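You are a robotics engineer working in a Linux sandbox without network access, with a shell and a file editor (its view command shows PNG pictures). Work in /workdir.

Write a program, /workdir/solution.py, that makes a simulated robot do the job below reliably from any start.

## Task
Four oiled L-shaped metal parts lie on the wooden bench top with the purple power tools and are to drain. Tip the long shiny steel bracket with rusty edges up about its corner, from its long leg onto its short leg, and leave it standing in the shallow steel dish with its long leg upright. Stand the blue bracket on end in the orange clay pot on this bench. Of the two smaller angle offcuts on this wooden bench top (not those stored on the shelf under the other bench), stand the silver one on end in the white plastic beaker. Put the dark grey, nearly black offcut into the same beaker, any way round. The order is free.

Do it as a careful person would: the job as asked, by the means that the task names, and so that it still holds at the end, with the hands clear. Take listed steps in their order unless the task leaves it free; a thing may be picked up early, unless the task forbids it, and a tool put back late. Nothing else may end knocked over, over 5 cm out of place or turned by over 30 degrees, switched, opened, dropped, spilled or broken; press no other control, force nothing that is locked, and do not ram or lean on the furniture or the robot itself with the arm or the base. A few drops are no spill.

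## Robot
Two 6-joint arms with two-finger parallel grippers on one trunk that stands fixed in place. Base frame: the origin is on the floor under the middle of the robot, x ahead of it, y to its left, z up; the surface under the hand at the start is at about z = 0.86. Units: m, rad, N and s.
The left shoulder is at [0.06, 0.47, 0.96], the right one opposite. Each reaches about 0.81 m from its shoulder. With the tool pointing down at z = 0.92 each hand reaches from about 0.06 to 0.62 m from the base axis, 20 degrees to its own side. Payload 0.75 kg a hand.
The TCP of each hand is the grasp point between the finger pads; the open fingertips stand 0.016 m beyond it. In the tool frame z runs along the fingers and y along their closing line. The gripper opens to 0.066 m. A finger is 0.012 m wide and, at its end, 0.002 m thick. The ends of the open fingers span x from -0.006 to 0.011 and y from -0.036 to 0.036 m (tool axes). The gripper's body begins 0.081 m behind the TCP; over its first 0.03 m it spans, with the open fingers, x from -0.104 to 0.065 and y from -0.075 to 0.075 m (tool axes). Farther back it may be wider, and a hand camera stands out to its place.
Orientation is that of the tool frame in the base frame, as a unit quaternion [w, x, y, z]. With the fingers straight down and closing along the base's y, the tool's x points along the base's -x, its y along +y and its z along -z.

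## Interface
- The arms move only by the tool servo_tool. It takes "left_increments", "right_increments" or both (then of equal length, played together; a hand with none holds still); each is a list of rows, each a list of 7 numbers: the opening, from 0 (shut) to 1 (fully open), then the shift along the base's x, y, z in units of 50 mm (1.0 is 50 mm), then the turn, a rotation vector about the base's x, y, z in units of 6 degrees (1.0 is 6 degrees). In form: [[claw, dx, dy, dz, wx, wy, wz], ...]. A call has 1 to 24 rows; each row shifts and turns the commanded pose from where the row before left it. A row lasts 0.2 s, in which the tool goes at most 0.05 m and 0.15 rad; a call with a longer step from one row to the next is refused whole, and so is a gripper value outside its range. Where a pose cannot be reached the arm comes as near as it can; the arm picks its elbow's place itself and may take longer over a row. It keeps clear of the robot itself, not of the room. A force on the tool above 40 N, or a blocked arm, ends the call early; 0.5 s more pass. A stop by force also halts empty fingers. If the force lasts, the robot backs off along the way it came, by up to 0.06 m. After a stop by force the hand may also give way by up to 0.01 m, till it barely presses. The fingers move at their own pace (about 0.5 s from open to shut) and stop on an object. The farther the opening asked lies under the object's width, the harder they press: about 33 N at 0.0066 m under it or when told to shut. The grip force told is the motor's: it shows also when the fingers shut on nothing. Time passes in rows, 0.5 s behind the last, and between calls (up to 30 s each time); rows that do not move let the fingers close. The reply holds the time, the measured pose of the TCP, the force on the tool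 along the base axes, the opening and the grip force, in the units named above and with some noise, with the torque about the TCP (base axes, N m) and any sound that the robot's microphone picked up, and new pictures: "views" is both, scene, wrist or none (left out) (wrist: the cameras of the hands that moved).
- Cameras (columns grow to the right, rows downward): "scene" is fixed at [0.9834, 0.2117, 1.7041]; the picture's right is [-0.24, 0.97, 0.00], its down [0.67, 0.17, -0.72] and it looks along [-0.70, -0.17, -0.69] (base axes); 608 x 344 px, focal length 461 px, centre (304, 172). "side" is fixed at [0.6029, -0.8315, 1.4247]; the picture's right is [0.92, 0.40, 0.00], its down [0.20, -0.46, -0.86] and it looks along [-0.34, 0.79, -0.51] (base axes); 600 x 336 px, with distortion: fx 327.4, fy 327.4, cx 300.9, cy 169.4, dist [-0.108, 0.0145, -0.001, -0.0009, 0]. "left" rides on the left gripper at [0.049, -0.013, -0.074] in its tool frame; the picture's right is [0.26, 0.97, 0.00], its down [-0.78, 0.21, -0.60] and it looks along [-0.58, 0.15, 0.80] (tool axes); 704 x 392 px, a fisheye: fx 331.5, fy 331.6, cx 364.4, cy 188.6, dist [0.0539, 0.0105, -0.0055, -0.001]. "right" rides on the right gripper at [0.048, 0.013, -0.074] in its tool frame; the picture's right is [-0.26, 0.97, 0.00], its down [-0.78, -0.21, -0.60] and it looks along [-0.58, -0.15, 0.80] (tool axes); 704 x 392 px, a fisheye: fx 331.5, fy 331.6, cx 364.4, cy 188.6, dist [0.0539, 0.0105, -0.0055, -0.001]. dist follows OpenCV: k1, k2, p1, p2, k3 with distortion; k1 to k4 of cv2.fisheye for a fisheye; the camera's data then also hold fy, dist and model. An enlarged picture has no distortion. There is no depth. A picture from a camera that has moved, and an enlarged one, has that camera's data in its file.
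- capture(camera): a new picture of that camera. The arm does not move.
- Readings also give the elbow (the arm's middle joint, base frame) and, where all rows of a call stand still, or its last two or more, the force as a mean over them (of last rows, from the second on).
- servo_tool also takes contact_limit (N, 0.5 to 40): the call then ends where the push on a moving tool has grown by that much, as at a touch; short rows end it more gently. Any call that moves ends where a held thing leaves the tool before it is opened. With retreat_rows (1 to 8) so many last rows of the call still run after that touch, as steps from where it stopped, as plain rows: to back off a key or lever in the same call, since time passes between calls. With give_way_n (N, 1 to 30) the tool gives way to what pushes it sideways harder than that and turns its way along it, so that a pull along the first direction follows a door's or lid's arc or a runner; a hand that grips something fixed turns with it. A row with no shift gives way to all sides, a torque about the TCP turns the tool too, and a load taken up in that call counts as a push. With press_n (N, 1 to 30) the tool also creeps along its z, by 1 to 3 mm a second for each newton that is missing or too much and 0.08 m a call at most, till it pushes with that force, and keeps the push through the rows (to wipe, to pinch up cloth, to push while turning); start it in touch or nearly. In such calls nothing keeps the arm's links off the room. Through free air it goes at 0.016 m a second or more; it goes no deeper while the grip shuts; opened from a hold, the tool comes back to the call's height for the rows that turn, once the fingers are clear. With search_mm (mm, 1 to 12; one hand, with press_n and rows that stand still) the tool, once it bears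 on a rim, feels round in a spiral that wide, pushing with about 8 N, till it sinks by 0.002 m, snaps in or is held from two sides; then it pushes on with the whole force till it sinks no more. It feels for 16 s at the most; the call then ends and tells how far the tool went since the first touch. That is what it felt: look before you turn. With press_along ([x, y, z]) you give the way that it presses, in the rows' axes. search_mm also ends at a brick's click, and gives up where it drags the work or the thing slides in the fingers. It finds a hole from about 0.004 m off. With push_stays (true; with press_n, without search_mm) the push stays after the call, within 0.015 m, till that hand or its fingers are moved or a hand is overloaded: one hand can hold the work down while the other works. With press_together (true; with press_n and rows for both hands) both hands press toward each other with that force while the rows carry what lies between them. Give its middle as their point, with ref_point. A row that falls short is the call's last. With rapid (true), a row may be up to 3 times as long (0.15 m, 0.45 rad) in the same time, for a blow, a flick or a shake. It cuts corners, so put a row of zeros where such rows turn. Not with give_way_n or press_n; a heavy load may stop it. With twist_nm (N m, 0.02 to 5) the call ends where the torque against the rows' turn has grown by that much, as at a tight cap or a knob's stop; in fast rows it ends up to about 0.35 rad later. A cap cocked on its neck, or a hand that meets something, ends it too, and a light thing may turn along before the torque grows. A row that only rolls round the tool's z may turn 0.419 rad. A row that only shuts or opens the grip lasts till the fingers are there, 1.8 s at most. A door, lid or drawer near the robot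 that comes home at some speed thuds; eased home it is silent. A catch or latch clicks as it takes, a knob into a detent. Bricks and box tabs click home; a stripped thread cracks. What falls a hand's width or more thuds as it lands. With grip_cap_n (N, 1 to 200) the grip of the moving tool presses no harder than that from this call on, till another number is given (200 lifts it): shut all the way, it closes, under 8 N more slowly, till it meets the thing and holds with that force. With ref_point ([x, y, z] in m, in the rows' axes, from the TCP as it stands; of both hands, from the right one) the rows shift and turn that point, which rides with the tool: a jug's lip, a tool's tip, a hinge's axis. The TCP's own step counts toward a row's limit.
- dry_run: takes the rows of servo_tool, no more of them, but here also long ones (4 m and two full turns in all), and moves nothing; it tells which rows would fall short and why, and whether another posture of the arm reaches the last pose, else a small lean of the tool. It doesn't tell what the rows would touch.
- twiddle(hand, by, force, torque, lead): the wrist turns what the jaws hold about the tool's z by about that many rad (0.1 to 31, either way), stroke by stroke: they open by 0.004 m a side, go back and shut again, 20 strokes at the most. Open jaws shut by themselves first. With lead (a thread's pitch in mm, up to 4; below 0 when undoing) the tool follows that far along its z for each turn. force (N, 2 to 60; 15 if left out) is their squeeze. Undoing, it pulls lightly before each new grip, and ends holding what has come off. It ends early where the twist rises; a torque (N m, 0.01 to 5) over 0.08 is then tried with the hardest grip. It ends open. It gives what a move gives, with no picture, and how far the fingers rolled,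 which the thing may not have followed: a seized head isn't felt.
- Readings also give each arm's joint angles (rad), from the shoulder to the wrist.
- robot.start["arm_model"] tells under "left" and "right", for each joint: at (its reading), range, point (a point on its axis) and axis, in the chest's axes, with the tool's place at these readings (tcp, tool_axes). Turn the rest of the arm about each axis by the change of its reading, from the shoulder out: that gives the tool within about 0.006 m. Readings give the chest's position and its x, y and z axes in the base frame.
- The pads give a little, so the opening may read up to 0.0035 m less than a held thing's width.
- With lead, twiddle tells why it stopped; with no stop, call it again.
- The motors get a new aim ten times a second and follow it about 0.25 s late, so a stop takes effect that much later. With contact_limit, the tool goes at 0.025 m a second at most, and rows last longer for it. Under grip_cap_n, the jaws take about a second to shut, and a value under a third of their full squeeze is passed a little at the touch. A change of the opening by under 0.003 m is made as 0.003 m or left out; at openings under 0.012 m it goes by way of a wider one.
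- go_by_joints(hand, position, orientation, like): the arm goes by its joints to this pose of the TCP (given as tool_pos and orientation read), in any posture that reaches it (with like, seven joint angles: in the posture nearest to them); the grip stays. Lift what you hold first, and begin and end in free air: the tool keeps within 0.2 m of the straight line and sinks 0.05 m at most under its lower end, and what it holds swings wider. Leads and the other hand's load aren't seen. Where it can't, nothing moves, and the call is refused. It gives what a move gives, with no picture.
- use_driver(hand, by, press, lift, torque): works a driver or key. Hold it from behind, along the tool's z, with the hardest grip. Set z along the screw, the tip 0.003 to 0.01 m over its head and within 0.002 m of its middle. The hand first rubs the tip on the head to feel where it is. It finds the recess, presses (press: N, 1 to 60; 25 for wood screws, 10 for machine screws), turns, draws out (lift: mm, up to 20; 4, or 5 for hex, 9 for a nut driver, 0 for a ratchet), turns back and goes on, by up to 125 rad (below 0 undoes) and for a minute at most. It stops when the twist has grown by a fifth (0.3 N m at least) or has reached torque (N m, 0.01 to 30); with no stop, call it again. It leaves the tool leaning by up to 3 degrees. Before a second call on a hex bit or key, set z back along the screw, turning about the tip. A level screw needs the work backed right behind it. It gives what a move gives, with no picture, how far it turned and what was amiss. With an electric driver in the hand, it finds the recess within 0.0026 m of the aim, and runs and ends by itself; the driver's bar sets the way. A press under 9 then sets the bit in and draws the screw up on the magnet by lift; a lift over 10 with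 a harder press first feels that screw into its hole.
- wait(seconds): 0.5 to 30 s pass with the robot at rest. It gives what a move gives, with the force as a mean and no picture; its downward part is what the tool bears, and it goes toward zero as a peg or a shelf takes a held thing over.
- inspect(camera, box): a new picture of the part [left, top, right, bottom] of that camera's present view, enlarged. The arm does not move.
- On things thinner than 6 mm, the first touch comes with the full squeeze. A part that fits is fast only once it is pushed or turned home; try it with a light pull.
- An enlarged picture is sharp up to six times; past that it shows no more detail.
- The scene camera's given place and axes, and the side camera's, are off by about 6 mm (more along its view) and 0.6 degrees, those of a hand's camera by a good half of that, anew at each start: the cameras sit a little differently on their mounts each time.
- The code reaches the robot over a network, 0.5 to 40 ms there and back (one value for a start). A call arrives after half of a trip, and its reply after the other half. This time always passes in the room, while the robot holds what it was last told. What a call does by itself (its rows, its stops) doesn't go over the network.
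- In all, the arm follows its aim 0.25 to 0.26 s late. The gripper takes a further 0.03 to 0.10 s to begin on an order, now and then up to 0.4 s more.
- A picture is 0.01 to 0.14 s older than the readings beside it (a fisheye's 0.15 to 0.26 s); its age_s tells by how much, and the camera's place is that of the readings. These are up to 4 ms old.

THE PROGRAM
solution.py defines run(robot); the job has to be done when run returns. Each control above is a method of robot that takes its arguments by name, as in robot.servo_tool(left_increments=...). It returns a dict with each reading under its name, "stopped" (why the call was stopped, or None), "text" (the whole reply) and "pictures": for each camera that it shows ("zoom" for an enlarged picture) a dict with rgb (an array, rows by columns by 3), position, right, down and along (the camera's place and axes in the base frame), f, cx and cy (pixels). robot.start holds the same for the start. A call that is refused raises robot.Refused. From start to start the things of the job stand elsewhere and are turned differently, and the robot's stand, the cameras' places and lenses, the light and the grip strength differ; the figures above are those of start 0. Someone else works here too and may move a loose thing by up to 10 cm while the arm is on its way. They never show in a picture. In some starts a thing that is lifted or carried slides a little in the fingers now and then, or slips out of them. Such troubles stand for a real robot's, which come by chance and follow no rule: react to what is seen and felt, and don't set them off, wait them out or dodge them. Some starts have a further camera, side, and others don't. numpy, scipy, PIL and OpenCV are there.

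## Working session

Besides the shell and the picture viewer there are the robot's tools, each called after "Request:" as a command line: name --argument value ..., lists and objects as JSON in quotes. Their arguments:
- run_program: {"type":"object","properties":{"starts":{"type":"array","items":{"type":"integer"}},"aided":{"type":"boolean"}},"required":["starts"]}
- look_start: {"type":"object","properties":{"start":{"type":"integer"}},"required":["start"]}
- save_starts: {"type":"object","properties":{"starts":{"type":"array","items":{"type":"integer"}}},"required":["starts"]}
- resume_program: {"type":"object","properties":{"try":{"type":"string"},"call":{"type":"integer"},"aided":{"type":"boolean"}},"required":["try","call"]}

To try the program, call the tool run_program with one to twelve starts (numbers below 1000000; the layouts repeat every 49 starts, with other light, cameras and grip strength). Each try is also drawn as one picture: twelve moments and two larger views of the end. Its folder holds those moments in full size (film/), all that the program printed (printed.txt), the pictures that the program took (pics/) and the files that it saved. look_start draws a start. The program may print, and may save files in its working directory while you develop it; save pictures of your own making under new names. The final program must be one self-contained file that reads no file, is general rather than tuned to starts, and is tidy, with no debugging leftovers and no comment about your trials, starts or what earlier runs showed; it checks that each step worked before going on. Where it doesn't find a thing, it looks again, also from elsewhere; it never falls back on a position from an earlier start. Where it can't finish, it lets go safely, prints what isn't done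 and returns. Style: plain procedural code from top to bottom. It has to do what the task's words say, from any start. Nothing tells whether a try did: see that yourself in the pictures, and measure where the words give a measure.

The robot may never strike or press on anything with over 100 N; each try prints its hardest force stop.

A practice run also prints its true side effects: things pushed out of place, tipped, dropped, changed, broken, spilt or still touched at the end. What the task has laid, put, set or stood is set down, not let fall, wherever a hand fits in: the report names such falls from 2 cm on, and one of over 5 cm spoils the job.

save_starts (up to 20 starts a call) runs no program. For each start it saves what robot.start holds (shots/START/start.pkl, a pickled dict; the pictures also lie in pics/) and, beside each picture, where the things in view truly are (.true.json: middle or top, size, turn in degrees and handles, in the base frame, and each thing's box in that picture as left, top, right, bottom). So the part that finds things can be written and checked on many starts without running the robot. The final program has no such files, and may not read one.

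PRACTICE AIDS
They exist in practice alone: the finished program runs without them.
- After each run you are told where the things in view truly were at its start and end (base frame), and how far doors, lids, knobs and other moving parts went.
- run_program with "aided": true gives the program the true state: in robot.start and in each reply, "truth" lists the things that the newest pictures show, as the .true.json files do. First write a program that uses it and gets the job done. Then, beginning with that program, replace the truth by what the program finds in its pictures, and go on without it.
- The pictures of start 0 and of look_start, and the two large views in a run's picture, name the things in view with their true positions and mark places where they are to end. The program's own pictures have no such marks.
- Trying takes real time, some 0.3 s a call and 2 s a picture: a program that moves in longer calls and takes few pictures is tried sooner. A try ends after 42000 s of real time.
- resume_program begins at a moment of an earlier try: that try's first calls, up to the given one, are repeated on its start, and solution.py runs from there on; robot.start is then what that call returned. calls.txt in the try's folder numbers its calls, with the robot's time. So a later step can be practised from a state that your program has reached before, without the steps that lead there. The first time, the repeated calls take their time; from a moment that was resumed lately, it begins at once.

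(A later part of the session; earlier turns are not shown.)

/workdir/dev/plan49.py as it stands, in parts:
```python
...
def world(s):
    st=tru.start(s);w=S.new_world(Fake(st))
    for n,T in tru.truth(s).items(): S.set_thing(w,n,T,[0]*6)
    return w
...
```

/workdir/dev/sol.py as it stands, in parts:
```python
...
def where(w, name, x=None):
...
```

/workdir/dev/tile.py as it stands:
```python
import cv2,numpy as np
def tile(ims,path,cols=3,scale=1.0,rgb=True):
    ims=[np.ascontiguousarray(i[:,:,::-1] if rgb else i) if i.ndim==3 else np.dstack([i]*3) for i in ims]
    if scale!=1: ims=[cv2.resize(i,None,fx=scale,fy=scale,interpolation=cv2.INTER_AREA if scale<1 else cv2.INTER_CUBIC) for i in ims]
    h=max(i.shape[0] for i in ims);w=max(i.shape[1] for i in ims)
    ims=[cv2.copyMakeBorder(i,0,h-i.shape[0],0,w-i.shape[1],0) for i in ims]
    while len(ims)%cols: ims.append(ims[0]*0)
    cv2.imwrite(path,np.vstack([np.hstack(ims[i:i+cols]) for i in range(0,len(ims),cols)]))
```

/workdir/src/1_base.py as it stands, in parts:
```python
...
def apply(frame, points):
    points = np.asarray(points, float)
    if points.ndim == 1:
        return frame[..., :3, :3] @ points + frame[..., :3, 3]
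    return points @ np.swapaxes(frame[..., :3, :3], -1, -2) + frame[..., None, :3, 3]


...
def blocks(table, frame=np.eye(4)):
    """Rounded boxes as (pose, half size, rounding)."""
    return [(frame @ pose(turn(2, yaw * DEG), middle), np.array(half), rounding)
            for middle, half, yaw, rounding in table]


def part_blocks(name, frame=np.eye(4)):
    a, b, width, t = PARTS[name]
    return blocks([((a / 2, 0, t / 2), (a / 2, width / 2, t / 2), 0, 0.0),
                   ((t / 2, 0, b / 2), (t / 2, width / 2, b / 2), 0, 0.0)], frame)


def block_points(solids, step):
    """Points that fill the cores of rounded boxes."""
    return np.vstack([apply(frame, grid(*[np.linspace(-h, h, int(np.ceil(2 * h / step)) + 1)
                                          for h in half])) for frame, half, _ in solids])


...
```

```bash
cd /workdir; cat src/5_move.py src/6_task.py
```

```text
# ---------------------------------------------------------------- moving

class Setback(Exception):
    """A step didn't go as planned; the hand gets clear and the step is planned anew."""


def dead_band(hand, joints):
    """How far each joint trails its command because of friction."""
    reach = norm(apply(forward(hand, joints)[0], (0, 0, -WRIST))[:2] - SHOULDER[hand][:2])
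    return np.array([0.18, 0.25 + 1.6 * reach, 0.3, 0.15, 0.15, 0.1]) * DEG


def send(w, hand, rows, **options):
    arm = w.arms[hand]
    before = read_joints(w, hand)
    rows = [[float(np.clip(arm.opening / FULL_OPENING, 0, 1)), *map(float, row)] for row in rows]
    w.reply = w.robot.servo_tool(**{hand + "_increments": rows}, **options)
    fade_drift(w, hand, norm(read_joints(w, hand) - before))
    if w.reply["stopped"]:
        arm.aim, arm.slack = read_joints(w, hand), np.zeros(6)
        raise Setback(w.reply["stopped"])


def play(w, hand, path, speed, start=None, take_up=True):
    """Move through these joint readings at so many metres a row. The path is counted from the
    present readings, so that an error left over is made good, unless a start is given."""
    arm = w.arms[hand]
    here = read_joints(w, hand) if start is None else start
    command, commands = here + arm.slack * dead_band(hand, here), []
    last = forward(hand, command)[0]
    for joints in path:
        ends = forward(hand, np.linspace(here, joints, 5))[0]
        steps = max(norm(np.diff(ends[:, :3, 3], axis=0), axis=1).sum() / speed,
                    np.abs(joints - here).max() / (4.5 * speed), 1)
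        for step in np.linspace(here, joints, int(np.ceil(steps - 0.2)) + 1)[1:]:
            if take_up:
                arm.slack = np.clip(arm.slack + (step - here) / (0.12 * DEG), -1, 1)
            here = step
            commands.append(here + arm.slack * dead_band(hand, here))
    rows = []
    for tool in forward(hand, np.array(commands))[0]:
        row = np.append((tool[:3, 3] - last[:3, 3]) / 0.05, vector_of(tool @ inv(last)) / (6 * DEG))
        pieces = int(max(norm(row[:3]) / 0.9, norm(row[3:]) / 1.35)) + 1
        rows += [row / pieces] * pieces
        last = tool
    rows.append(np.zeros(6))
    arm.aim = here
    for k in range(0, len(rows), 24):
        send(w, hand, rows[k:k + 24])


def lag(w, hand, point=FINGERTIP):
    """How far a point of the tool is from where it was sent."""
    return apply(where(w, hand), point) - apply(tool_at(w, hand, w.arms[hand].aim), point)


def move_through(w, hand, tools, speed, start=None):
    path = joints_for(w, hand, np.array(tools))
    steps = np.diff(np.vstack([read_joints(w, hand), path]), axis=0)
    if (np.minimum(path - JOINT_LOW, JOINT_HIGH - path) < -0.11).any() or np.abs(steps).max() > 1.0:
        raise Setback("out of the arm's reach")
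    play(w, hand, path, speed, start)


def move_straight(w, hand, tool, speed=0.012):
    here = where(w, hand)
    six = np.append(tool[:3, 3] - here[:3, 3], vector_of(tool @ inv(here)))
    count = int(max(norm(six[:3]) / speed, norm(six[3:]) / 0.06)) + 1
    move_through(w, hand, twist(np.outer(np.arange(1, count + 1) / count, six), here[:3, 3]) @ here, speed)


def settle(w, hand, tool, point=FINGERTIP, tolerance=0.0018):
    """Nudge the joints until a point of the tool is where it should be."""
    goal = joints_for(w, hand, tool)
    for _ in range(6):
        here, now = read_joints(w, hand), where(w, hand)
        if norm(apply(now, point) - apply(tool, point)) < tolerance and norm(vector_of(now @ inv(tool))) < DEG:
            break
        if np.abs(goal - here).max() > 0.25:
            raise Setback("the arm didn't get there")
        play(w, hand, [np.where(np.abs(goal - here) > 0.08 * DEG, goal, here)], 0.012)


def set_fingers(w, hand, opening, rows=3, **options):
    w.arms[hand].opening = opening
    send(w, hand, np.zeros((rows, 6)), **options)


def touch_down(w, hand, tool, point, beyond=0.012):
    """Lower the tool toward a pose until it stops following, and leave it barely pressing."""
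    arm = w.arms[hand]
    heights = [apply(where(w, hand), point)[2]]
    drop = heights[0] - apply(tool, point)[2]
    start = read_joints(w, hand) - joints_for(w, hand, raised(tool, drop))
    origin = read_joints(w, hand)
    for depth in np.arange(drop - 0.002, -beyond - 0.005, -0.002):
        play(w, hand, [joints_for(w, hand, raised(tool, depth)) + start], 0.01, origin)
        origin = arm.aim
        heights.append(apply(where(w, hand), point)[2])
        if len(heights) > 2 and heights[-3] - heights[-1] < 0.0009 and lag(w, hand, point)[2] > 0.004:
            back = joints_for(w, hand, raised(tool, depth + lag(w, hand, point)[2] - 0.001)) + start
            play(w, hand, [back], 0.01, origin, take_up=False)
            return
    raise Setback("felt nothing underneath")


def load_poses(name, grip, hanging, tools):
    """The poses of a held part; in an edge grip it hangs down between the fingertips."""
    if not hanging:
        return tools @ inv(grip)
    weight = apply(inv(grip), (0.38 * PARTS[name][0], 0, 0.008)) - FINGERTIP
    angle = np.arctan2(-tools[:, 2, 0], -tools[:, 2, 2]) - np.arctan2(weight[0], weight[2])
    return tools @ twist(np.outer(angle, [0, 0, 0, 0, 1, 0]), FINGERTIP) @ inv(grip)


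def find_path(w, hand, goal, load=None, hanging=False):
    """A clear way to the goal's joint readings, over a map of likely postures; or None."""
    room, opening = obstacles(w, hand), max(w.reply[hand + "_width"], w.arms[hand].opening)
    grip = grip_on(w, load) if load else None

    def clearance(tools):
        gaps = np.minimum(hand_clearance(room, hand, tools, opening), apply(tools, FINGERTIP)[:, 2] - BENCH_Z)
        if load:
            points = apply(load_poses(load, grip, hanging, tools), PART_POINTS[load])
            gaps = np.min([gaps, distance(room, points) - 0.005 * hanging, points[..., 2].min(-1) - BENCH_Z], 0)
        return np.where(hanging & (np.abs(tools[:, 2, 1]) > 0.35), -1, gaps)

    ends = np.array([read_joints(w, hand), goal])
    end_tools = tool_at(w, hand, ends)
    end_gaps = clearance(end_tools)

    def allowed(joints):
        tools = tool_at(w, hand, joints)
        away = (norm(tools[:, None, :3, 3] - end_tools[:, :3, 3], axis=-1)
                + 0.1 * norm(tools[:, None, :3, :3] - end_tools[:, :3, :3], axis=(-1, -2)))
        return clearance(tools) >= np.minimum((end_gaps + 0.25 * away - 0.003).min(1), 0.022)

    lifted = np.array([raised(end_tools @ pose(position=(0, 0, -back)), height)
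                       for back in (0, 0.04) for height in (0.025, 0.05, 0.09, 0.14, 0.2)])
    lifted = np.clip(joints_for(w, hand, lifted), JOINT_LOW, JOINT_HIGH)
    for count in (60, 400):
        picks, share = w.random.integers(len(lifted), size=(2, count)), w.random.random((count, 1))
        nodes = lifted[picks[0], 0] * share + lifted[picks[1], 1] * (1 - share)
        nodes += w.random.standard_normal((count, 6)) * w.random.random((count, 1)) * (0.3, 0.3, 0.3, 0.5, 0.4, 0.5)
        if hanging:
            tools = tool_at(w, hand, nodes)
            level = rotation_of(np.cross(UP, tools[:, :3, 1]) * tools[:, 2, 1:2])
            nodes = joints_for(w, hand, pose(level @ tools[:, :3, :3], tools[:, :3, 3]))
        nodes = np.vstack([lifted.reshape(-1, 6), np.clip(nodes, JOINT_LOW, JOINT_HIGH)])
        nodes = np.vstack([ends, nodes[allowed(nodes)]])
        lengths = norm((nodes[:, None] - nodes) * (1.5, 1.5, 1.2, 0.5, 0.7, 0.35), axis=-1)
        graph, cleared = lengths ** 1.3 + 0.12, set()
        for _ in range(count + 150):
            total, previous = dijkstra(graph, indices=1, return_predecessors=True)
            if not np.isfinite(total[0]):
                break
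            route = [0]
            while route[-1] != 1:
                route.append(previous[route[-1]])
            for i, j in set(zip(route, route[1:])) - cleared:
                if allowed(np.linspace(nodes[i], nodes[j], int(lengths[i, j] / 0.03) + 3)).all():
                    cleared.add((i, j))
                else:
                    graph[i, j] = graph[j, i] = 0
            if cleared.issuperset(zip(route, route[1:])):
                return nodes[route[1:]]
    return None


def travel(w, hand, tool, load=None, hanging=False):
    path = find_path(w, hand, joints_for(w, hand, tool), load, hanging)
    if path is None:
        raise Setback("no clear way")
    play(w, hand, path, 0.018 if load else 0.028)


def park(w, hand):
    """Take a hand up and out to its own side."""
    tool = tool_pose((0.29, 1.15 * SHOULDER[hand][1], 1.17), 0.0, 15 * DEG)
    if norm(where(w, hand)[:3, 3] - tool[:3, 3]) > 0.05:
        travel(w, hand, tool)


# ---------------------------------------------------------------- looking

def zoom_on(w, camera, point, reach):
    """An enlarged view of a fixed camera around a point, or None if it doesn't see it."""
    picture = w.fixed[camera]
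    axes = np.array([picture[k] for k in ("right", "down", "along")])
    local = axes @ (point - picture["position"])
    pixel, size = project(picture, local), np.array(picture["rgb"].shape[1::-1])
    if not in_picture(picture, pixel):
        return None
    half = np.minimum(reach * picture["f"] / norm(local) * size / size[1], size / 2)
    pixel = np.clip(pixel, half, size - half)
    box = [int(value) for value in np.append(pixel - half, pixel + half)]
    return new_view(w, camera, w.robot.inspect(camera=camera, box=box)["pictures"]["zoom"])


def take_views(w, hand, point, reach=0.13):
    views = [zoom_on(w, camera, point, reach) for camera in w.fixed]
    if hand:
        views.append(new_view(w, hand, w.robot.capture(camera=hand)["pictures"][hand]))
    return [view for view in views if view]


def freeze(w, views):
    for view in views:
        view.frozen = camera_at(w, view)
    return views


def middle(w, name):
    return apply(where(w, name), middle_of(name) + (CUPS[name].profile[-1][1] / 2 * UP if name in CUPS else 0))


def observe(w, views, watched=()):
    """Bring what is known up to date with new pictures. The watched things, and any that
    don't show where they were, are sought all over the top. Gives those found elsewhere."""
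    names = list(w.things)
    for view in views:
        if view.camera in HANDS:
            fit_fingers(w, view)
    for name in watched:
        if not w.things[name].hand:
            loosen(w, name, NUDGED)
    before = w.x.copy(), w.cov.copy(), dict(w.things)
    update(w, views, names)
    moved = {}
    for name in list(w.things):
        seen, share = support(w, views, name)
        doubtful = seen > 0.2 and share < 0.5
        if name != "bench" and not w.things[name].hand and (doubtful or name in watched):
            old = where(w, name)
            if search(w, views, name, resting_poses(name)[:None if doubtful else 1]):
                moved[name] = old, where(w, name)
    if moved:
        w.x, w.cov, w.things = before
        for name, (old, new) in moved.items():
            for part in PARTS:
                if GOAL[part] == name and part in w.things and not w.things[part].hand and in_cup(w, part):
                    set_thing(w, part, pose(position=new[:3, 3] - old[:3, 3]) @ where(w, part), LOOSE)
            set_thing(w, name, new, LYING)
        update(w, views, names)
    return list(moved)


def look(w, hand, watched, point=None):
    views = take_views(w, hand, middle(w, watched[0]) if point is None else point)
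    observe(w, views, watched)
    return views


def viewpoints(w, hand, point):
    """Poses from which a hand's camera sees a point between the open fingers, the best first."""
    heading, lean, height = grid(np.arange(-180, 180, 15) * DEG, np.arange(-20, 51, 10) * DEG, [1.10, 1.14, 1.18]).T
    rotation = tool_pose(np.zeros(3), heading, lean)[:, :3, :3]
    sight = rotation @ unit(np.array([-0.55, 0, 0.83]))
    eye = point + sight * ((height + 0.08 - point[2]) / np.minimum(sight[:, 2], -0.1))[:, None]
    tools = pose(rotation, eye - rotation @ (0.049, 0, -0.074))
    joints = joints_for(w, hand, tools)
    costs = strain(joints) + 12 * norm(eye - point, axis=1) + 0.25 * np.abs(joints - read_joints(w, hand)).sum(1)
    good = np.isfinite(costs)
    tools, costs, eye = tools[good], costs[good], eye[good]
    costs[hand_clearance(obstacles(w, hand), hand, tools, FULL_OPENING) < 0.035] = np.inf
    around = point + grid([-0.05, 0, 0.05], [-0.05, 0, 0.05], [0.01])
    outfit = blocks(OUTFIT[1:], where(w, "bench"))
    costs += [4 * behind_blocks(outfit, place, around, 0.005).mean() for place in eye]
    return tools[np.argsort(costs)[:np.isfinite(costs).sum()]]


def go_and_see(w, hand, point, watched=(), rank=0):
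    """Look at a point with a hand's camera from nearby. Gives the views, if it can get there."""
    tools = viewpoints(w, hand, point)
    if not len(tools):
        return []
    w.arms[hand].opening = FULL_OPENING
    travel(w, hand, tools[min(rank, len(tools) - 1)])
    views = take_views(w, hand, point, 0.15)
    observe(w, views, watched)
    return freeze(w, views)


SEARCH_ORDER = ("bench", "pot", "beaker", "blue", "dark", "dish", "steel", "silver")


def survey(w):
    """Find everything with the fixed cameras, then with both hands, which calibrates these."""
    pictures = w.robot.start["pictures"]
    fixed = [new_view(w, camera, pictures[camera]) for camera in w.fixed]
    for hand in HANDS:
        fit_fingers(w, new_view(w, hand, pictures[hand]))
    for name in SEARCH_ORDER:
        if "bench" in w.things or name == "bench":
            if search(w, fixed, name, [np.eye(3)]):
                update(w, fixed, [name])
    if "bench" not in w.things:
        search(w, [new_view(w, hand, pictures[hand]) for hand in HANDS], "bench", [np.eye(3)])
    if "bench" not in w.things:
        return
    views = freeze(w, fixed)
    for rank in (0, 12, 40):
        for hand, places in (("right", (0.08, -0.2)), ("left", (0.2, 0.48))):
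            for y in places:
                views += go_and_see(w, hand, apply(where(w, "bench"), (-0.17, y, 0.02)), rank=rank)
            park(w, hand)
        for name in SEARCH_ORDER[1:]:
            if name in w.things and support(w, views, name)[1] < 0.72:
                del w.things[name]
        for name in SEARCH_ORDER[1:]:
            if name not in w.things and search(w, views, name, [np.eye(3)]):
                update(w, views, [name])
                loosen(w, name, NUDGED)
        if len(w.things) == len(SEARCH_ORDER):
            return


# ---------------------------------------------------------------- the steps

def long_axis(name, frame):
    return frame[:3, 0] if name in BRACKETS else frame[:3, 1]


def in_cup(w, name):
    """Whether a part is on end with its lower end down in its cup."""
    frame, cup = where(w, name), CUPS[GOAL[name]]
    points = apply(inv(where(w, GOAL[name])) @ frame, PART_POINTS[name])
    low = points[points[:, 2] < points[:, 2].min() + 0.012].mean(0)
    return (abs(long_axis(name, frame)[2]) > np.cos((10 if name == "steel" else 35) * DEG)
            and norm(low[:2]) < cup.profile[0][0] and low[2] < cup.seat + 0.025)


def shifted(before, after, name):
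    """How far the farthest point of a thing has gone between two poses."""
    points = PART_POINTS.get(name, np.zeros((1, 3)))
    return norm(apply(before, points) - apply(after, points), axis=1).max()


def still_held(w, hand, name):
    """Check by the opening that the part is between the fingers."""
    if abs(w.reply[hand + "_width"] - w.arms[hand].holding) > max(0.0012, 0.15 * w.arms[hand].holding):
        raise Setback(TITLE[name] + " has slipped out")


def pick(w, plan):
    """Bring the hand over the part, look, come down on it and grip it."""
    hand, name, planned = plan.hand, plan.name, where(w, plan.name)

    def target():
        look(w, hand, [name])
        if shifted(planned, where(w, name), name) > 0.012:
            raise Setback(TITLE[name] + " isn't where it was")
        return where(w, name) @ plan.grip

    park(w, HANDS[1 - HANDS.index(hand)])
    w.arms[hand].opening = FULL_OPENING
    travel(w, hand, above(planned @ plan.grip))
    tool = target()
    w.arms[hand].opening = plan.opening
    move_straight(w, hand, raised(tool, 0.028))
    settle(w, hand, raised(tool, 0.028))
    tool = target()
    if plan.kind == "tip":
        move_straight(w, hand, raised(tool, 0.007), 0.008)
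        settle(w, hand, raised(tool, 0.007))
        touch_down(w, hand, tool, FINGERTIP)
    else:
        move_straight(w, hand, tool, 0.008)
        settle(w, hand, tool)
    set_fingers(w, hand, 0.0, 5, grip_cap_n=200)
    width, thickness = w.reply[hand + "_width"], PARTS[name][2 if plan.kind == "tip" else 3]
    if not thickness - 0.0022 < width < thickness + 0.003:
        raise Setback("the fingers missed " + TITLE[name])
    w.arms[hand].holding = width
    frame = inv(where(w, hand)) @ where(w, name)
    squaring = np.cross(frame[:3, :3] @ plan.grip[:3, 1], (0, 1, 0))
    frame = twist(np.append(np.zeros(3), squaring), FINGERTIP) @ frame
    frame[1, 3] -= apply(frame @ plan.grip, FINGERTIP)[1]
    set_thing(w, name, frame, [0.002, 0.0007, 0.002, 1.5 * DEG, 2 * DEG, 1.5 * DEG], hand)


def check_load(w, hand, name, hanging, watched=(), point=None):
    """See how the part sits in the fingers now."""
    still_held(w, hand, name)
    loosen(w, name, [0.003, 0.0003, 0.003, DEG, (7 if hanging else 3) * DEG, DEG])
    return look(w, hand, [name, *watched], point)


def tip_up(w, plan):
    """Swing the gripped end up around the bracket's corner until the short leg lies flat."""
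    hand, name = plan.hand, plan.name
    frame, tool = where(w, name), where(w, plan.hand)
    lying = pose(turn(2, np.arctan2(frame[1, 0], frame[0, 0])), np.append(frame[:2, 3], BENCH_Z))
    reach = apply(inv(lying) @ tool, plan.pivot)[0]
    shares = np.linspace(0, 1, 25)
    tools = tipping_tools(name, lying, reach, plan.facing, plan.first, plan.last, plan.slide, shares)
    parts = tipping_parts(name, lying, plan.slide, shares)
    for first, last in ((1, 8), (9, 17), (18, 24)):
        move_through(w, hand, tools[first:last + 1], 0.01)
        still_held(w, hand, name)
        set_thing(w, name, inv(tools[last]) @ parts[last], [0.003, 0.001, 0.003, 2 * DEG, 4 * DEG, 2 * DEG], hand)
    views = check_load(w, hand, name, True)
    move_straight(w, hand, raised(where(w, hand), 0.025))
    return views


def let_go(w, hand, name, wide):
    """Loosen the grip by degrees, so that the part settles before the fingers leave it."""
    for force in (10, 3):
        set_fingers(w, hand, 0.0, 3, grip_cap_n=force)
    frame = where(w, name)
    set_fingers(w, hand, w.reply[hand + "_width"] + 0.005)
    set_thing(w, name, frame, LOOSE)
    set_fingers(w, hand, wide, grip_cap_n=200)


def stand_in_cup(w, hand, name, pivot=None):
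    """Carry the held part over its cup, lower it until it stands, and let go."""
    cup, hanging = GOAL[name], pivot is not None
    wide = FULL_OPENING if hanging else 0.016
    for _ in range(4):
        grip = grip_on(w, name)
        grips, extra = swivels(grip, pivot) if hanging else (grip[None], 0.0)
        placing = best_placing(w, hand, name, grips, extra, wide)
        if not placing:
            raise Setback("no way into " + TITLE[cup])
        cup_was = where(w, cup)
        stood = placing.foot @ inv(placing.foot_frame)
        hover = raised(cup_was @ stood @ placing.grip, placing.lift)
        travel(w, hand, hover, name, hanging)
        if hanging:
            frame = load_poses(name, grip, True, where(w, hand)[None])[0]
            set_thing(w, name, inv(where(w, hand)) @ frame, [0.002, 0.001, 0.002, DEG, 6 * DEG, DEG], hand)
        rim = apply(cup_was, (0, 0, CUPS[cup].profile[-1][1] + 0.03))
        check_load(w, hand, name, hanging, [cup], rim)
        if shifted(cup_was, where(w, cup), cup) < 0.01 and shifted(inv(placing.grip), inv(grip_on(w, name)), name) < 0.04:
            break
    else:
        raise Setback("can't line up with " + TITLE[cup])

    def lower_to(height, tolerance):
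        """Bring the part's foot to a height over its place, the part upright."""
        grip = grip_on(w, name)
        frame = pose(position=where(w, cup)[:3, 3]) @ pose(cup_was[:3, :3]) @ stood
        tool, foot = raised(frame @ grip, height), apply(inv(grip), placing.foot_frame[:3, 3])
        move_straight(w, hand, tool, 0.01)
        settle(w, hand, tool, foot, tolerance)
        still_held(w, hand, name)
        return frame @ grip, foot

    for _ in range(3):
        tool, foot = lower_to(placing.lift - 0.006, 0.002)
        expected = where(w, name)
        check_load(w, hand, name, hanging, [cup], rim)
        if shifted(cup_was, where(w, cup), cup) > 0.015:
            raise Setback(TITLE[cup] + " isn't where it was")
        if shifted(expected, where(w, name), name) < 0.004:
            break
    tool, foot = lower_to(0.012, 0.0015)
    touch_down(w, hand, tool, foot, 0.022)
    let_go(w, hand, name, wide)
    move_straight(w, hand, withdrawn(where(w, hand), name), 0.008)


def lay_down(w, hand, name, spot):
    """Lay the held part on the bench."""
    tool = spot @ grip_on(w, name)
    travel(w, hand, above(tool), name)
    check_load(w, hand, name, False)
    if distance(obstacles(w, hand), apply(spot[None], PART_POINTS[name]))[0] < 0.008:
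        raise Setback("the place is taken")
    level = grip_on(w, name)
    droop = BENCH_Z - apply(tool @ inv(level), PART_POINTS[name])[:, 2].min()
    move_straight(w, hand, raised(tool, 0.008 + max(droop, 0)), 0.01)
    touch_down(w, hand, tool, FINGERTIP, 0.015)
    let_go(w, hand, name, 0.022)
    set_thing(w, name, spot, LYING)
    move_straight(w, hand, above(where(w, hand)))
    look(w, hand, [name])


def carry_out(w, plan):
    hand, name = plan.hand, plan.name
    pick(w, plan)
    if plan.kind == "tip":
        tip_up(w, plan)
    else:
        move_straight(w, hand, above(where(w, hand)), 0.01)
        check_load(w, hand, name, False)
    if plan.kind == "shift":
        lay_down(w, hand, name, plan.spot)
    else:
        stand_in_cup(w, hand, name, plan.pivot if plan.kind == "tip" else None)
        go_and_see(w, hand, middle(w, name), [name])


def recover(w, plan):
    """After a setback: free the hand, take it up and look at the part again."""
    hand, name = plan.hand, plan.name
    if w.things[name].hand:
        set_thing(w, name, where(w, name), LOOSE)
    set_fingers(w, hand, max(plan.opening, w.reply[hand + "_width"]), grip_cap_n=200)
    move_straight(w, hand, above(where(w, hand)))
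    go_and_see(w, hand, middle(w, name), [name])


def run(robot):
    w = new_world(robot)
    survey(w)
    for _ in range(20):
        left = [name for name in PARTS if name in w.things and GOAL[name] in w.things and not in_cup(w, name)]
        plan = next_plan(w, left) if left else None
        if not plan:
            break
        try:
            carry_out(w, plan)
        except Setback as setback:
            print("Setback:", setback)
            recover(w, plan)
    for hand in HANDS:
        park(w, hand)
```

View /workdir/start0/pics/000_scene.png

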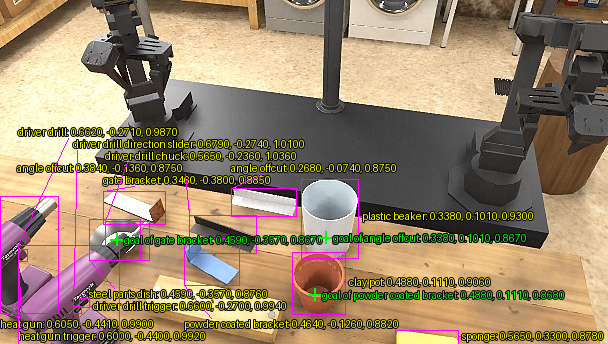

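```bash
cd /workdir; cat dev/wrapper.py; echo ------; cat dev/devrun.py; echo ------; cat dev/opt.json; echo ------; cat dev/plan49.py; echo -----; cat dev/pr.sh; cat dev/t6.py; cat dev/obs.py; ls dev runs
```

```text
import sys; sys.path.insert(0,'/workdir/dev')
from devrun import run
------
import sys;sys.path.insert(0,'/workdir/dev')
import numpy as np,pickle,time,copy,cv2,traceback,json,os
import sol as S, viz
NM={'gate bracket':'steel','powder coated bracket':'blue','steel parts dish':'dish','clay pot':'pot','plastic beaker':'beaker','angle offcut':'off'}
OPT=json.load(open('/workdir/dev/opt.json'))
class Proxy:
    def __init__(s,r): s._r=r;s.start=r.start;s.Refused=r.Refused;s.n=0;s.t=0;s.truth={};s.log=[];s.note(r.start)
    def note(s,r):
        s.t=r.get('t',s.t)
        if r.get('pictures') and 'truth' in r: s.fresh=[t for t in r['truth'] if t['name'] in NM and t['centre'][2]>0.8];s.acc+=s.fresh
    acc=[]
    def __getattr__(s,k):
        f=getattr(s._r,k)
        def g(**kw):
            r=f(**kw);s.n+=1;s.note(r);s.log.append((s.n,k,kw,{a:b for a,b in r.items() if a not in('pictures','truth')}))
            if r.get('stopped'): print('   STOPPED call',s.n,r['stopped'])
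            extra=[l for l in r.get('text','').split('\n') if l and not l.startswith(('left','right','t:','chest'))]
            if extra and k=='servo_tool': print('   TEXT',s.n,' / '.join(extra)[:300])
            return r
        return g
def errs(w,acc):
    out=[]
    for n in w.things:
        if n=='bench': continue
        F=S.where(w,n);c=S.apply(F,S.middle_of(n)) if n in S.PARTS else S.middle(w,n)
        ts=[t for t in acc if NM[t['name']]==(n if n not in('silver','dark') else 'off')]
        if not ts: continue
        t=min(ts,key=lambda t:np.linalg.norm(np.array(t['centre'])-c));e=(c-t['centre'])*1000
        s='%s(%.0f %.0f %.0f'%(n,*e)
        if n in S.PARTS:
            ax=S.long_axis(n,F)
            if abs(ax[2])<0.5: s+=' y%.0f'%((np.degrees(np.arctan2(ax[1],ax[0]))-t['yaw']+90)%180-90)
            if t['tilt'] or abs(F[2,2])<0.999: s+=' t%.0f/%d'%(np.degrees(np.arccos(np.clip(F[2,2],-1,1))),t['tilt'])
        out.append(s+')')
    return ' '.join(out)
def snap(w):
    d={k:v for k,v in vars(w).items() if k!='robot'};d['reply']={k:v for k,v in w.reply.items() if k not in('pictures','truth')};return copy.deepcopy(d)
def run(robot):
    R=Proxy(robot);cnt=[0];t0=time.time()
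    def wrap(name):
        f=getattr(S,name)
        def g(w,*a,**k):
            d=[x if isinstance(x,str) else ('%s %s %s c%.1f'%(x.kind,x.name,x.hand,x.cost) if hasattr(x,'kind') else None) for x in a]
            print('[%d t%.0f] %s'%(R.n,R.t,name),*[x for x in d if x]);t=time.process_time()
            try: r=f(w,*a,**k)
            except S.Setback as e: print('    !! %s: %s'%(name,e));raise
            if name in('settle','touch_down','travel'):
                h=a[0];T=a[1];P=a[2] if len(a)>2 and not isinstance(a[2],str) and a[2] is not None else S.FINGERTIP
                print('      off',np.round((S.apply(S.where(w,h),P)-S.apply(T,P))*1000,1),'lag',np.round(S.lag(w,h,P)*1000,1),'w %.4f'%w.reply[h+'_width'],'F',w.reply[h+'_wrist_force'],'calls->',R.n)
            if name=='next_plan': print('      cpu %.0f'%(time.process_time()-t), {k:(np.round(v,3) if np.ndim(v)==0 and not isinstance(v,str) else v) for k,v in vars(r).items() if np.ndim(v)==0} if r else None)
            return r
        setattr(S,name,g)
    for n in OPT['wrap']:
        if hasattr(S,n): wrap(n)
    obs=S.observe;tv=S.take_views
    def take_views(*a,**k): R.acc=[];return tv(*a,**k)
    def observe(w,views,watched=(),*a,**k):
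        i=cnt[0];cnt[0]+=1;t=time.process_time();pre=errs(w,R.acc)
        pickle.dump((snap(w),[(v.camera,v.picture) for v in views],watched,R.acc),open('obs_%02d.pkl'%i,'wb'))
        r=obs(w,views,watched,*a,**k)
        print('[%d t%.0f] obs %d'%(R.n,R.t,i),list(watched),'moved',r,'cpu %.1f'%(time.process_time()-t))
        if R.acc: print('      post',errs(w,R.acc))
        print('      sup ',' '.join('%s %.2f/%.2f'%(n,*S.support(w,views,n)) for n in list(w.things)))
        viz.tile([viz.draw(w,v) for v in views],'obs_%02d.jpg'%i,3)
        return r
    S.observe=observe;S.take_views=take_views
    try:
        if OPT['mode']=='survey': w=S.new_world(R);S.survey(w);print('final',errs(w,R.start.get('truth') and [t for t in R.start['truth'] if t['name'] in NM and t['centre'][2]>0.8] or []));print({k:np.round(w.x[S.SLOT[k]]*(1000 if 'joints' not in k else 57.3),1) for k in S.SPREAD if k not in S.COLOUR})
        else: S.run(R)
    except Exception: print(traceback.format_exc())
    pickle.dump(R.log,open('log.pkl','wb'))
    print('END calls',R.n,'t',R.t,'real %.0f'%(time.time()-t0),'\n'*3000)
------
{"mode":"full","wrap":["travel","settle","touch_down","next_plan","pick","tip_up","stand_in_cup","lay_down","let_go","recover","park"]}
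------
from viz import *
import tru,time
def world(s):
    st=tru.start(s);w=S.new_world(Fake(st))
    for n,T in tru.truth(s).items(): S.set_thing(w,n,T,[0]*6)
    return w
def sim(s,w=None):
    w=w or world(s)
    left=list(S.PARTS);out=[];t=time.time()
    for k in range(10):
        if not left: break
        p=S.next_plan(w,left)
        if not p: out.append('NONE:'+','.join(left));break
        if p.kind=='shift': S.set_thing(w,p.name,p.spot,[0]*6);out.append('SHIFT %s %s %.1f'%(p.name,p.hand[0],p.cost));continue
        if p.kind=='tip':
            F=S.where(w,p.name);parts,an,ah=S.tipping_arc(p.name,F,p.point,p.axis,p.slide,[0,1.]);T=S.tipping_tools(S.apply(parts,p.point),an,ah,p.facing,p.first,p.last)[-1];g=S.inv(parts[-1])@T
            d='f%d %d>%d s%d'%(p.facing,round(p.first/S.DEG),round(p.last/S.DEG),p.slide*100)
        else: g=p.grip;d='l%d'%round(np.degrees(np.arccos(-p.grip[2,2])))
        c,stood=S.placings(w,p.hand,p.name,g[None],p.width)
        if not np.isfinite(c[0]): out.append('NOPLACE '+p.name);break
        S.set_thing(w,p.name,S.where(w,S.GOAL[p.name])@stood[0],[0]*6);left.remove(p.name);out.append('%s %s %.1f/%.1f %s'%(p.name,p.hand[0],p.cost,c[0],d))
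    print(s,'%.0fs'%(time.time()-t),' | '.join(out),flush=True);return w
if __name__=='__main__':
    for s in eval(sys.argv[1]): sim(s)
-----
#!/bin/sh
# pr.sh run [from] [to] : compact log
grep -v '^$' /workdir/runs/$1/printed.txt | python3 -c "
import sys,re
out=[];watch=[]
for l in sys.stdin:
    l=l.rstrip()
    if l.startswith('      sup ') or ' park ' in l or l.startswith('   TEXT') and 'stopped' in l or l.startswith('Setback'): continue
    if ' obs ' in l: watch=re.findall(r\"'(\w+)'\",l)
    if l.startswith('      post'):
        it=re.findall(r'(\w+)\(([^)]*)\)',l);l='      '+' '.join('%s(%s)'%(n,v) for n,v in it if n in watch or max(abs(float(x)) for x in v.split()[:3])>7)
    l=re.sub(r'np\.\w+\(([^)]*)\)',r'\1',l).replace(\"'\",'')
    l=re.sub(r' +',' ',l)
    if l.startswith(' ') and out and '!!' not in l and 'STOP' not in l: out[-1]+=l
    else: out.append(l)
for i,l in enumerate(out):
    if ${2:-0}<=i<${3:-900} and not ('travel' in l and '!!' not in l and ${4:-1}): print(i,l[:250])
"
from viz import *
import pickle,tru,glob
def load(d,i):
    s,vs,watched,truth=pickle.load(open(glob.glob('/workdir/runs/'+d)[-1]+'/obs_%02d.pkl'%i,'rb'));w=S.Record(**s,robot=None)
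    return w,[S.new_view(w,c,p) for c,p in vs],watched,truth
if __name__=='__main__':
    w,views,_,tr=load('010_start37',4);S.observe(w,views);th=tru.truth(37)
    print(th['silver'][:3,3],S.where(w,'bench')[:3,3],S.has_room(w,'silver',th['silver']))
    for F in S.likely_poses(w,views,'silver',[np.eye(3)],8): print(F[:3,3].round(3),F[:2,0].round(2))
    S.set_thing(w,'silver',th['silver'],S.LYING);S.update(w,views,['silver']);print(S.support(w,views,'silver'))
import sys,glob,cv2;sys.path.insert(0,'/workdir/dev')
from tile import *
d=sorted(glob.glob('/workdir/runs/'+sys.argv[1]))[-1]
ims=[cv2.imread(d+'/obs_%02d.jpg'%i) for i in eval(sys.argv[2])]
tile(ims,'/tmp/a.png',1,float(sys.argv[3]) if len(sys.argv)>3 else 0.8,False)
dev:
__pycache__
bench.pkl
build.sh
col.py
devrun.py
err.pkl
ex.py
find49.py
fing.py
kin.py
m1.png
m2.png
mont.py
o1.txt
o2.txt
obs.py
opt.json
plan49.py
pr.sh
q1.py
q2.py
q3.py
q4.py
q5.py
q6.py
q7.py
show.py
sol.py
t1.py
t2.py
t3.py
t4.py
t5.py
t6.py
t7.py
t8.py
tab.py
tab2.py
tile.py
tru.py
vis0.py
viz.py
wrapper.py

runs:
005_start0
006_start0
006_start3
006_start6
006_start7
007_start0
008_start6
008_start7
009_start0
009_start7
010_start1
010_start25
010_start37
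011_start3
011_start6
```

```bash
cd /workdir; cat dev/tru.py; cat dev/viz.py; cat dev/find49.py; cat /tmp/p2.txt 2>/dev/null | tail -30; ls /tmp/*.txt
```

```text
import json,glob,pickle,numpy as np
from vis0 import truth_things
REF={'driver drill chuck':(0.565,-0.236),'heat gun':(0.605,-0.441),'driver drill':(0.662,-0.271),'sponge':(0.565,0.33),'spare trimmer guard':(0.558,0.52),'right batten screw':(0.565,-0.15),'left batten screw':(0.565,-0.01)}
def start(s): return pickle.load(open(f'/workdir/shots/{s}/start.pkl','rb'))
def listing(s):
    T={}
    for f in sorted(glob.glob(f'/workdir/shots/{s%49}/pics/*.true.json')):
        for t in json.load(open(f))['things']: T[(t['name'],tuple(t['centre']))]=t
    return list(T.values())
def truth(s):
    tr=listing(s);th=truth_things(tr)
    o=np.median([np.array(t['centre'][:2])-REF[t['name']] for t in tr if t['name'] in REF],0)+REF['driver drill chuck']
    th['bench']=np.eye(4);th['bench'][:3,3]=[*o,0.86];return th
_t=truth
def truth(s):
    import warnings
    with warnings.catch_warnings():
        warnings.simplefilter('ignore');th=_t(s)
    th['bench'][:2,3]=pickle.load(open('/workdir/dev/bench.pkl','rb'))[s%49];return th
import sys;sys.path.insert(0,'/workdir/dev')
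import numpy as np,cv2,sol as S
from tile import tile
np.set_printoptions(linewidth=200,suppress=True)
def dots(im,uv,c,k,r=10):
    for p in uv:
        if np.abs(p).max()<3000: cv2.circle(im,tuple(np.round(((p+.5)*k-.5)*16).astype(int)),r,c,-1,cv2.LINE_AA,4)
def draw(w,v,names=None,k=1,outfit=False):
    im=cv2.resize(v.picture['rgb'],None,fx=k,fy=k,interpolation=cv2.INTER_CUBIC)
    names=names or [n for n in w.things if n!='bench']+([v.camera] if v.frozen is None and v.camera in S.HANDS and w.reply[v.camera+'_width']>0.06 else [])
    for l in S.outlines(w,[v],names):
        o,q=S.nearest_edges(l,3);g=(np.abs(o)<1.5)&(q>0.15);dots(im,l.pixels[g&l.coloured],(0,255,0),k);dots(im,l.pixels[g&~l.coloured],(0,200,255),k);dots(im,l.pixels[~g],(255,0,0),k)
    if 'bench' in w.things: dots(im,S.project(v.picture,S.apply(S.inv(S.camera_at(w,v))@S.where(w,'bench'),S.grid([S.FREE_TOP[0][0]],np.arange(-.6,.8,.02),[0.]))),(255,255,0),k,16)
    if outfit:
        T=S.inv(S.camera_at(w,v));sph=S.unit(np.random.randn(200,3))
        for f,h,r in S.blocks(S.OUTFIT,S.where(w,'bench'))+S.blocks(S.STAND):
            P=(S.block_points([(f,h,r)],max(0.05,h.max()/3))[:,None]+r*sph).reshape(-1,3);uv=S.project(v.picture,S.apply(T,P));uv=uv[np.abs(uv).max(1)<1500]
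            if len(uv)>2: cv2.polylines(im,[cv2.convexHull(np.round(((uv+.5)*k-.5)*16).astype(np.int32))],True,(0,255,255),1,cv2.LINE_AA,4)
    return im
class Fake:
    def __init__(s,start): s.start=start
from viz import *
import tru,time
def err(n,A,B):
    if n not in S.PARTS: return np.linalg.norm(A[:2,3]-B[:2,3])
    P=S.PART_POINTS[n];a,b=S.apply(A,P),S.apply(B,P)
    d=np.linalg.norm(a[:,None]-b,axis=2);return max(d.min(0).max(),d.min(1).max())
def one(s,side=True,show=False):
    st=tru.start(s)
    if not side: st['pictures'].pop('side',None)
    w=S.new_world(Fake(st));th=tru.truth(s);t=time.time()
    pics=st['pictures'];fixed=[S.new_view(w,c,pics[c]) for c in w.fixed]
    for n in S.SEARCH_ORDER:
        if S.search(w,fixed,n,[np.eye(3)]): S.update(w,fixed,[n])
    e1={n:(err(n,S.where(w,n),th[n]) if n in w.things and n in th else np.nan) for n in S.SEARCH_ORDER}
    sup={n:S.support(w,fixed,n) if n in w.things else (0,0) for n in S.SEARCH_ORDER}
    print(s,'%.0fs'%(time.time()-t),' '.join('%s %s%.0f(%.2f,%.2f)'%(n,'!!' if not e1[n]<0.025 else '',e1[n]*1000,*sup[n]) for n in S.SEARCH_ORDER),flush=True)
    if show: tile([draw(w,v,k=2) for v in fixed],'/tmp/a.png',1)
    return w
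if __name__=='__main__':
    for s in eval(sys.argv[1]): one(s,len(sys.argv)<3 or sys.argv[2]!='n',len(sys.argv)>3)
1 5s silver l 2.3/0.4 l45 | steel r 2.5/0.3 f1 0>-60 s8 | SHIFT dark r 6.8 | dark l 2.5/0.6 l45 | NONE:blue
3 4s steel r 1.4/0.3 f1 -20>-60 s0 | silver l 2.3/0.4 l45 | dark l 2.5/0.6 l45 | SHIFT blue r 4.1 | blue l 2.2/0.8 f1 40>20 s0
5 5s steel r 1.6/0.3 f1 0>-60 s4 | dark l 3.4/1.0 l30 | silver l 3.9/0.8 l30 | SHIFT blue l 2.8 | blue l 2.2/0.3 f1 -30>-60 s8
7 2s dark l 2.3/0.4 l40 | steel r 3.2/0.1 f1 30>10 s8 | silver l 3.3/1.1 l35 | blue l 8.9/0.6 f1 20>20 s8
9 4s blue l 1.2/0.3 f1 10>-50 s0 | dark l 2.3/0.4 l45 | silver l 3.6/1.4 l35 | SHIFT steel r 4.5 | steel r 0.9/0.3 f1 -10>-60 s0
11 21s steel r 1.6/0.2 f-1 -40>-20 s0 | SHIFT blue l 3.5 | blue l 1.5/2.2 f1 10>-60 s0 | SHIFT silver l 6.8 | silver l 2.4/0.4 l40 | SHIFT dark r 7.3 | dark l 2.4/0.4 l45
13 22s steel r 1.6/0.2 f-1 -30>-10 s0 | dark l 3.4/0.9 l30 | SHIFT blue r 1.8 | blue r 1.4/1.4 f1 0>-60 s0 | SHIFT silver r 6.7 | silver l 2.6/0.7 l45
15 6s steel r 0.9/0.3 f1 30>-20 s0 | dark l 2.3/0.4 l45 | silver l 2.4/0.5 l45 | SHIFT blue l 1.6 | blue l 0.8/0.4 f1 30>-60 s0
17 21s steel r 1.6/0.3 f1 10>-60 s4 | silver l 2.7/0.5 l35 | SHIFT blue r 2.8 | blue l 1.7/0.2 f1 30>0 s4 | dark l 5.9/2.3 l20
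19 12s silver l 2.7/0.5 l35 | dark l 4.1/1.0 l30 | SHIFT blue l 4.2 | blue l 2.6/0.8 f1 -30>-60 s0 | SHIFT steel r 4.7 | steel r 0.9/0.3 f1 -20>-60 s0
21 6s steel r 0.8/0.3 f1 0>-60 s0 | silver l 2.3/0.4 l40 | dark l 3.2/1.0 l35 | SHIFT blue l 1.6 | blue l 0.8/0.4 f1 30>-60 s0
23 7s steel r 1.5/0.3 f1 10>-60 s4 | dark l 2.3/0.3 l45 | silver l 2.7/0.3 l50 | SHIFT blue l 2.0 | blue l 1.3/0.3 f1 -20>-60 s0
25 22s steel r 1.6/0.2 f1 -10>-60 s4 | silver l 5.3/2.1 l25 | SHIFT blue l 3.3 | blue l 2.0/0.8 f1 0>-30 s4 | SHIFT dark l 6.8 | dark l 2.5/0.5 l45
27 10s steel r 1.0/0.1 f-1 -40>-10 s0 | silver l 3.6/0.9 l30 | blue l 4.9/2.2 f-1 10>40 s4 | SHIFT dark l 6.6 | dark l 2.5/0.5 l45
29 37s steel r 0.8/1.2 f1 40>-20 s0 | SHIFT blue l 1.5 | blue l 1.2/0.2 f1 10>-30 s0 | dark r 6.5/3.1 l25 | silver r 8.1/4.4 l20
31 14s steel r 1.0/0.3 f1 -10>-60 s0 | SHIFT dark r 6.7 | dark l 2.3/0.4 l40 | SHIFT silver l 6.8 | silver l 2.4/0.4 l45 | NONE:blue
33 4s silver l 2.3/0.4 l40 | steel r 2.6/0.4 f1 -20>-60 s4 | SHIFT dark l 6.6 | dark l 2.4/0.5 l45 | NONE:blue
35 8s steel r 1.1/0.1 f1 20>-10 s0 | silver l 2.3/0.4 l45 | dark l 2.4/0.4 l45 | SHIFT blue l 2.0 | blue l 1.0/0.3 f1 40>-40 s0
37 16s steel r 2.8/0.2 f1 20>-10 s8 | dark r 4.5/1.3 l30 | SHIFT blue r 2.5 | blue r 1.1/0.4 f1 10>-60 s0 | silver r 6.6/2.9 l20
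39 7s dark l 2.4/0.5 l40 | silver l 6.0/2.3 l20 | blue l 6.5/0.6 f1 30>20 s8 | NONE:steel
41 18s steel r 3.2/1.9 f-1 40>60 s0 | dark l 5.1/1.5 l20 | SHIFT blue l 3.7 | blue l 2.5/0.5 f1 -30>-60 s4 | SHIFT silver l 6.8 | silver l 2.5/0.5 l50
43 7s steel r 0.9/0.1 f1 50>10 s0 | dark l 2.4/0.4 l45 | silver l 4.0/1.8 l35 | SHIFT blue l 2.0 | blue l 1.6/0.7 f1 0>-30 s0
45 24s steel r 3.2/0.1 f1 30>10 s8 | SHIFT blue l 2.9 | blue l 1.0/0.3 f1 40>-30 s0 | silver l 7.3/3.1 l15 | SHIFT dark l 6.6 | dark l 2.4/0.5 l45
47 12s silver l 2.3/0.3 l45 | steel r 2.7/0.3 f-1 -40>-30 s0 | SHIFT blue l 2.6 | blue l 1.5/0.3 f1 -30>-60 s0 | SHIFT dark l 6.7 | dark l 2.4/0.5 l45
/tmp/f1.txt
/tmp/f2.txt
/tmp/p1.txt
/tmp/p2.txt
```

```bash
cd /workdir/dev; export OMP_NUM_THREADS=1 OPENBLAS_NUM_THREADS=1
cat > top.py <<'E'
from viz import *
import plan49
def top(w,extra=()):
    im=np.full((420,900,3),235,np.uint8)
    P=lambda p:np.round(np.stack([(0.75-p[...,1])*600,(0.8-p[...,0])*600],-1)).astype(np.int32)
    def box(solids,c):
        for f,h,r in solids:
            pts=S.block_points([(f,h+r,0)],1);cv2.fillConvexPoly(im,cv2.convexHull(P(pts)),c)
    B=S.where(w,'bench');(x0,y0),(x1,y1)=S.FREE_TOP
    cv2.fillConvexPoly(im,P(S.apply(B,np.array([[x0,-1,0],[x0,1,0],[.4,1,0],[.4,-1,0]]))),(225,200,150))
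    box(S.blocks(S.OUTFIT,B),(170,110,170))
    for h in S.HANDS:
        cv2.circle(im,tuple(P(S.SHOULDER[h])),40,(0,0,0),1)
        for r in (.5,.6): cv2.circle(im,tuple(P(S.SHOULDER[h])),int(r*600),(150,150,150),1)
    col={'steel':(120,60,20),'blue':(40,90,220),'silver':(250,250,250),'dark':(30,30,30),'dish':(120,120,120),'pot':(220,100,20),'beaker':(255,255,255)}
    for n in w.things:
        F=S.where(w,n)
        if n in S.CUPS: cv2.circle(im,tuple(P(F[:3,3])),int(600*S.CUPS[n].profile[-1][0]),col[n],3)
        if n in S.PARTS: b=S.part_blocks(n,F);box(b[:1],col[n]);box(b[1:],(255,0,0))
    return im
if __name__=='__main__':
    ims=[]
    for s in eval(sys.argv[1]):
        im=top(plan49.world(s));cv2.putText(im,str(s),(10,30),0,1,(0,0,0),2);ims.append(im[:,100:])
    tile(ims,'/tmp/a.png',2)
E
python top.py '[1,8,30,31,33,39]'
```

```text
(no output)
```

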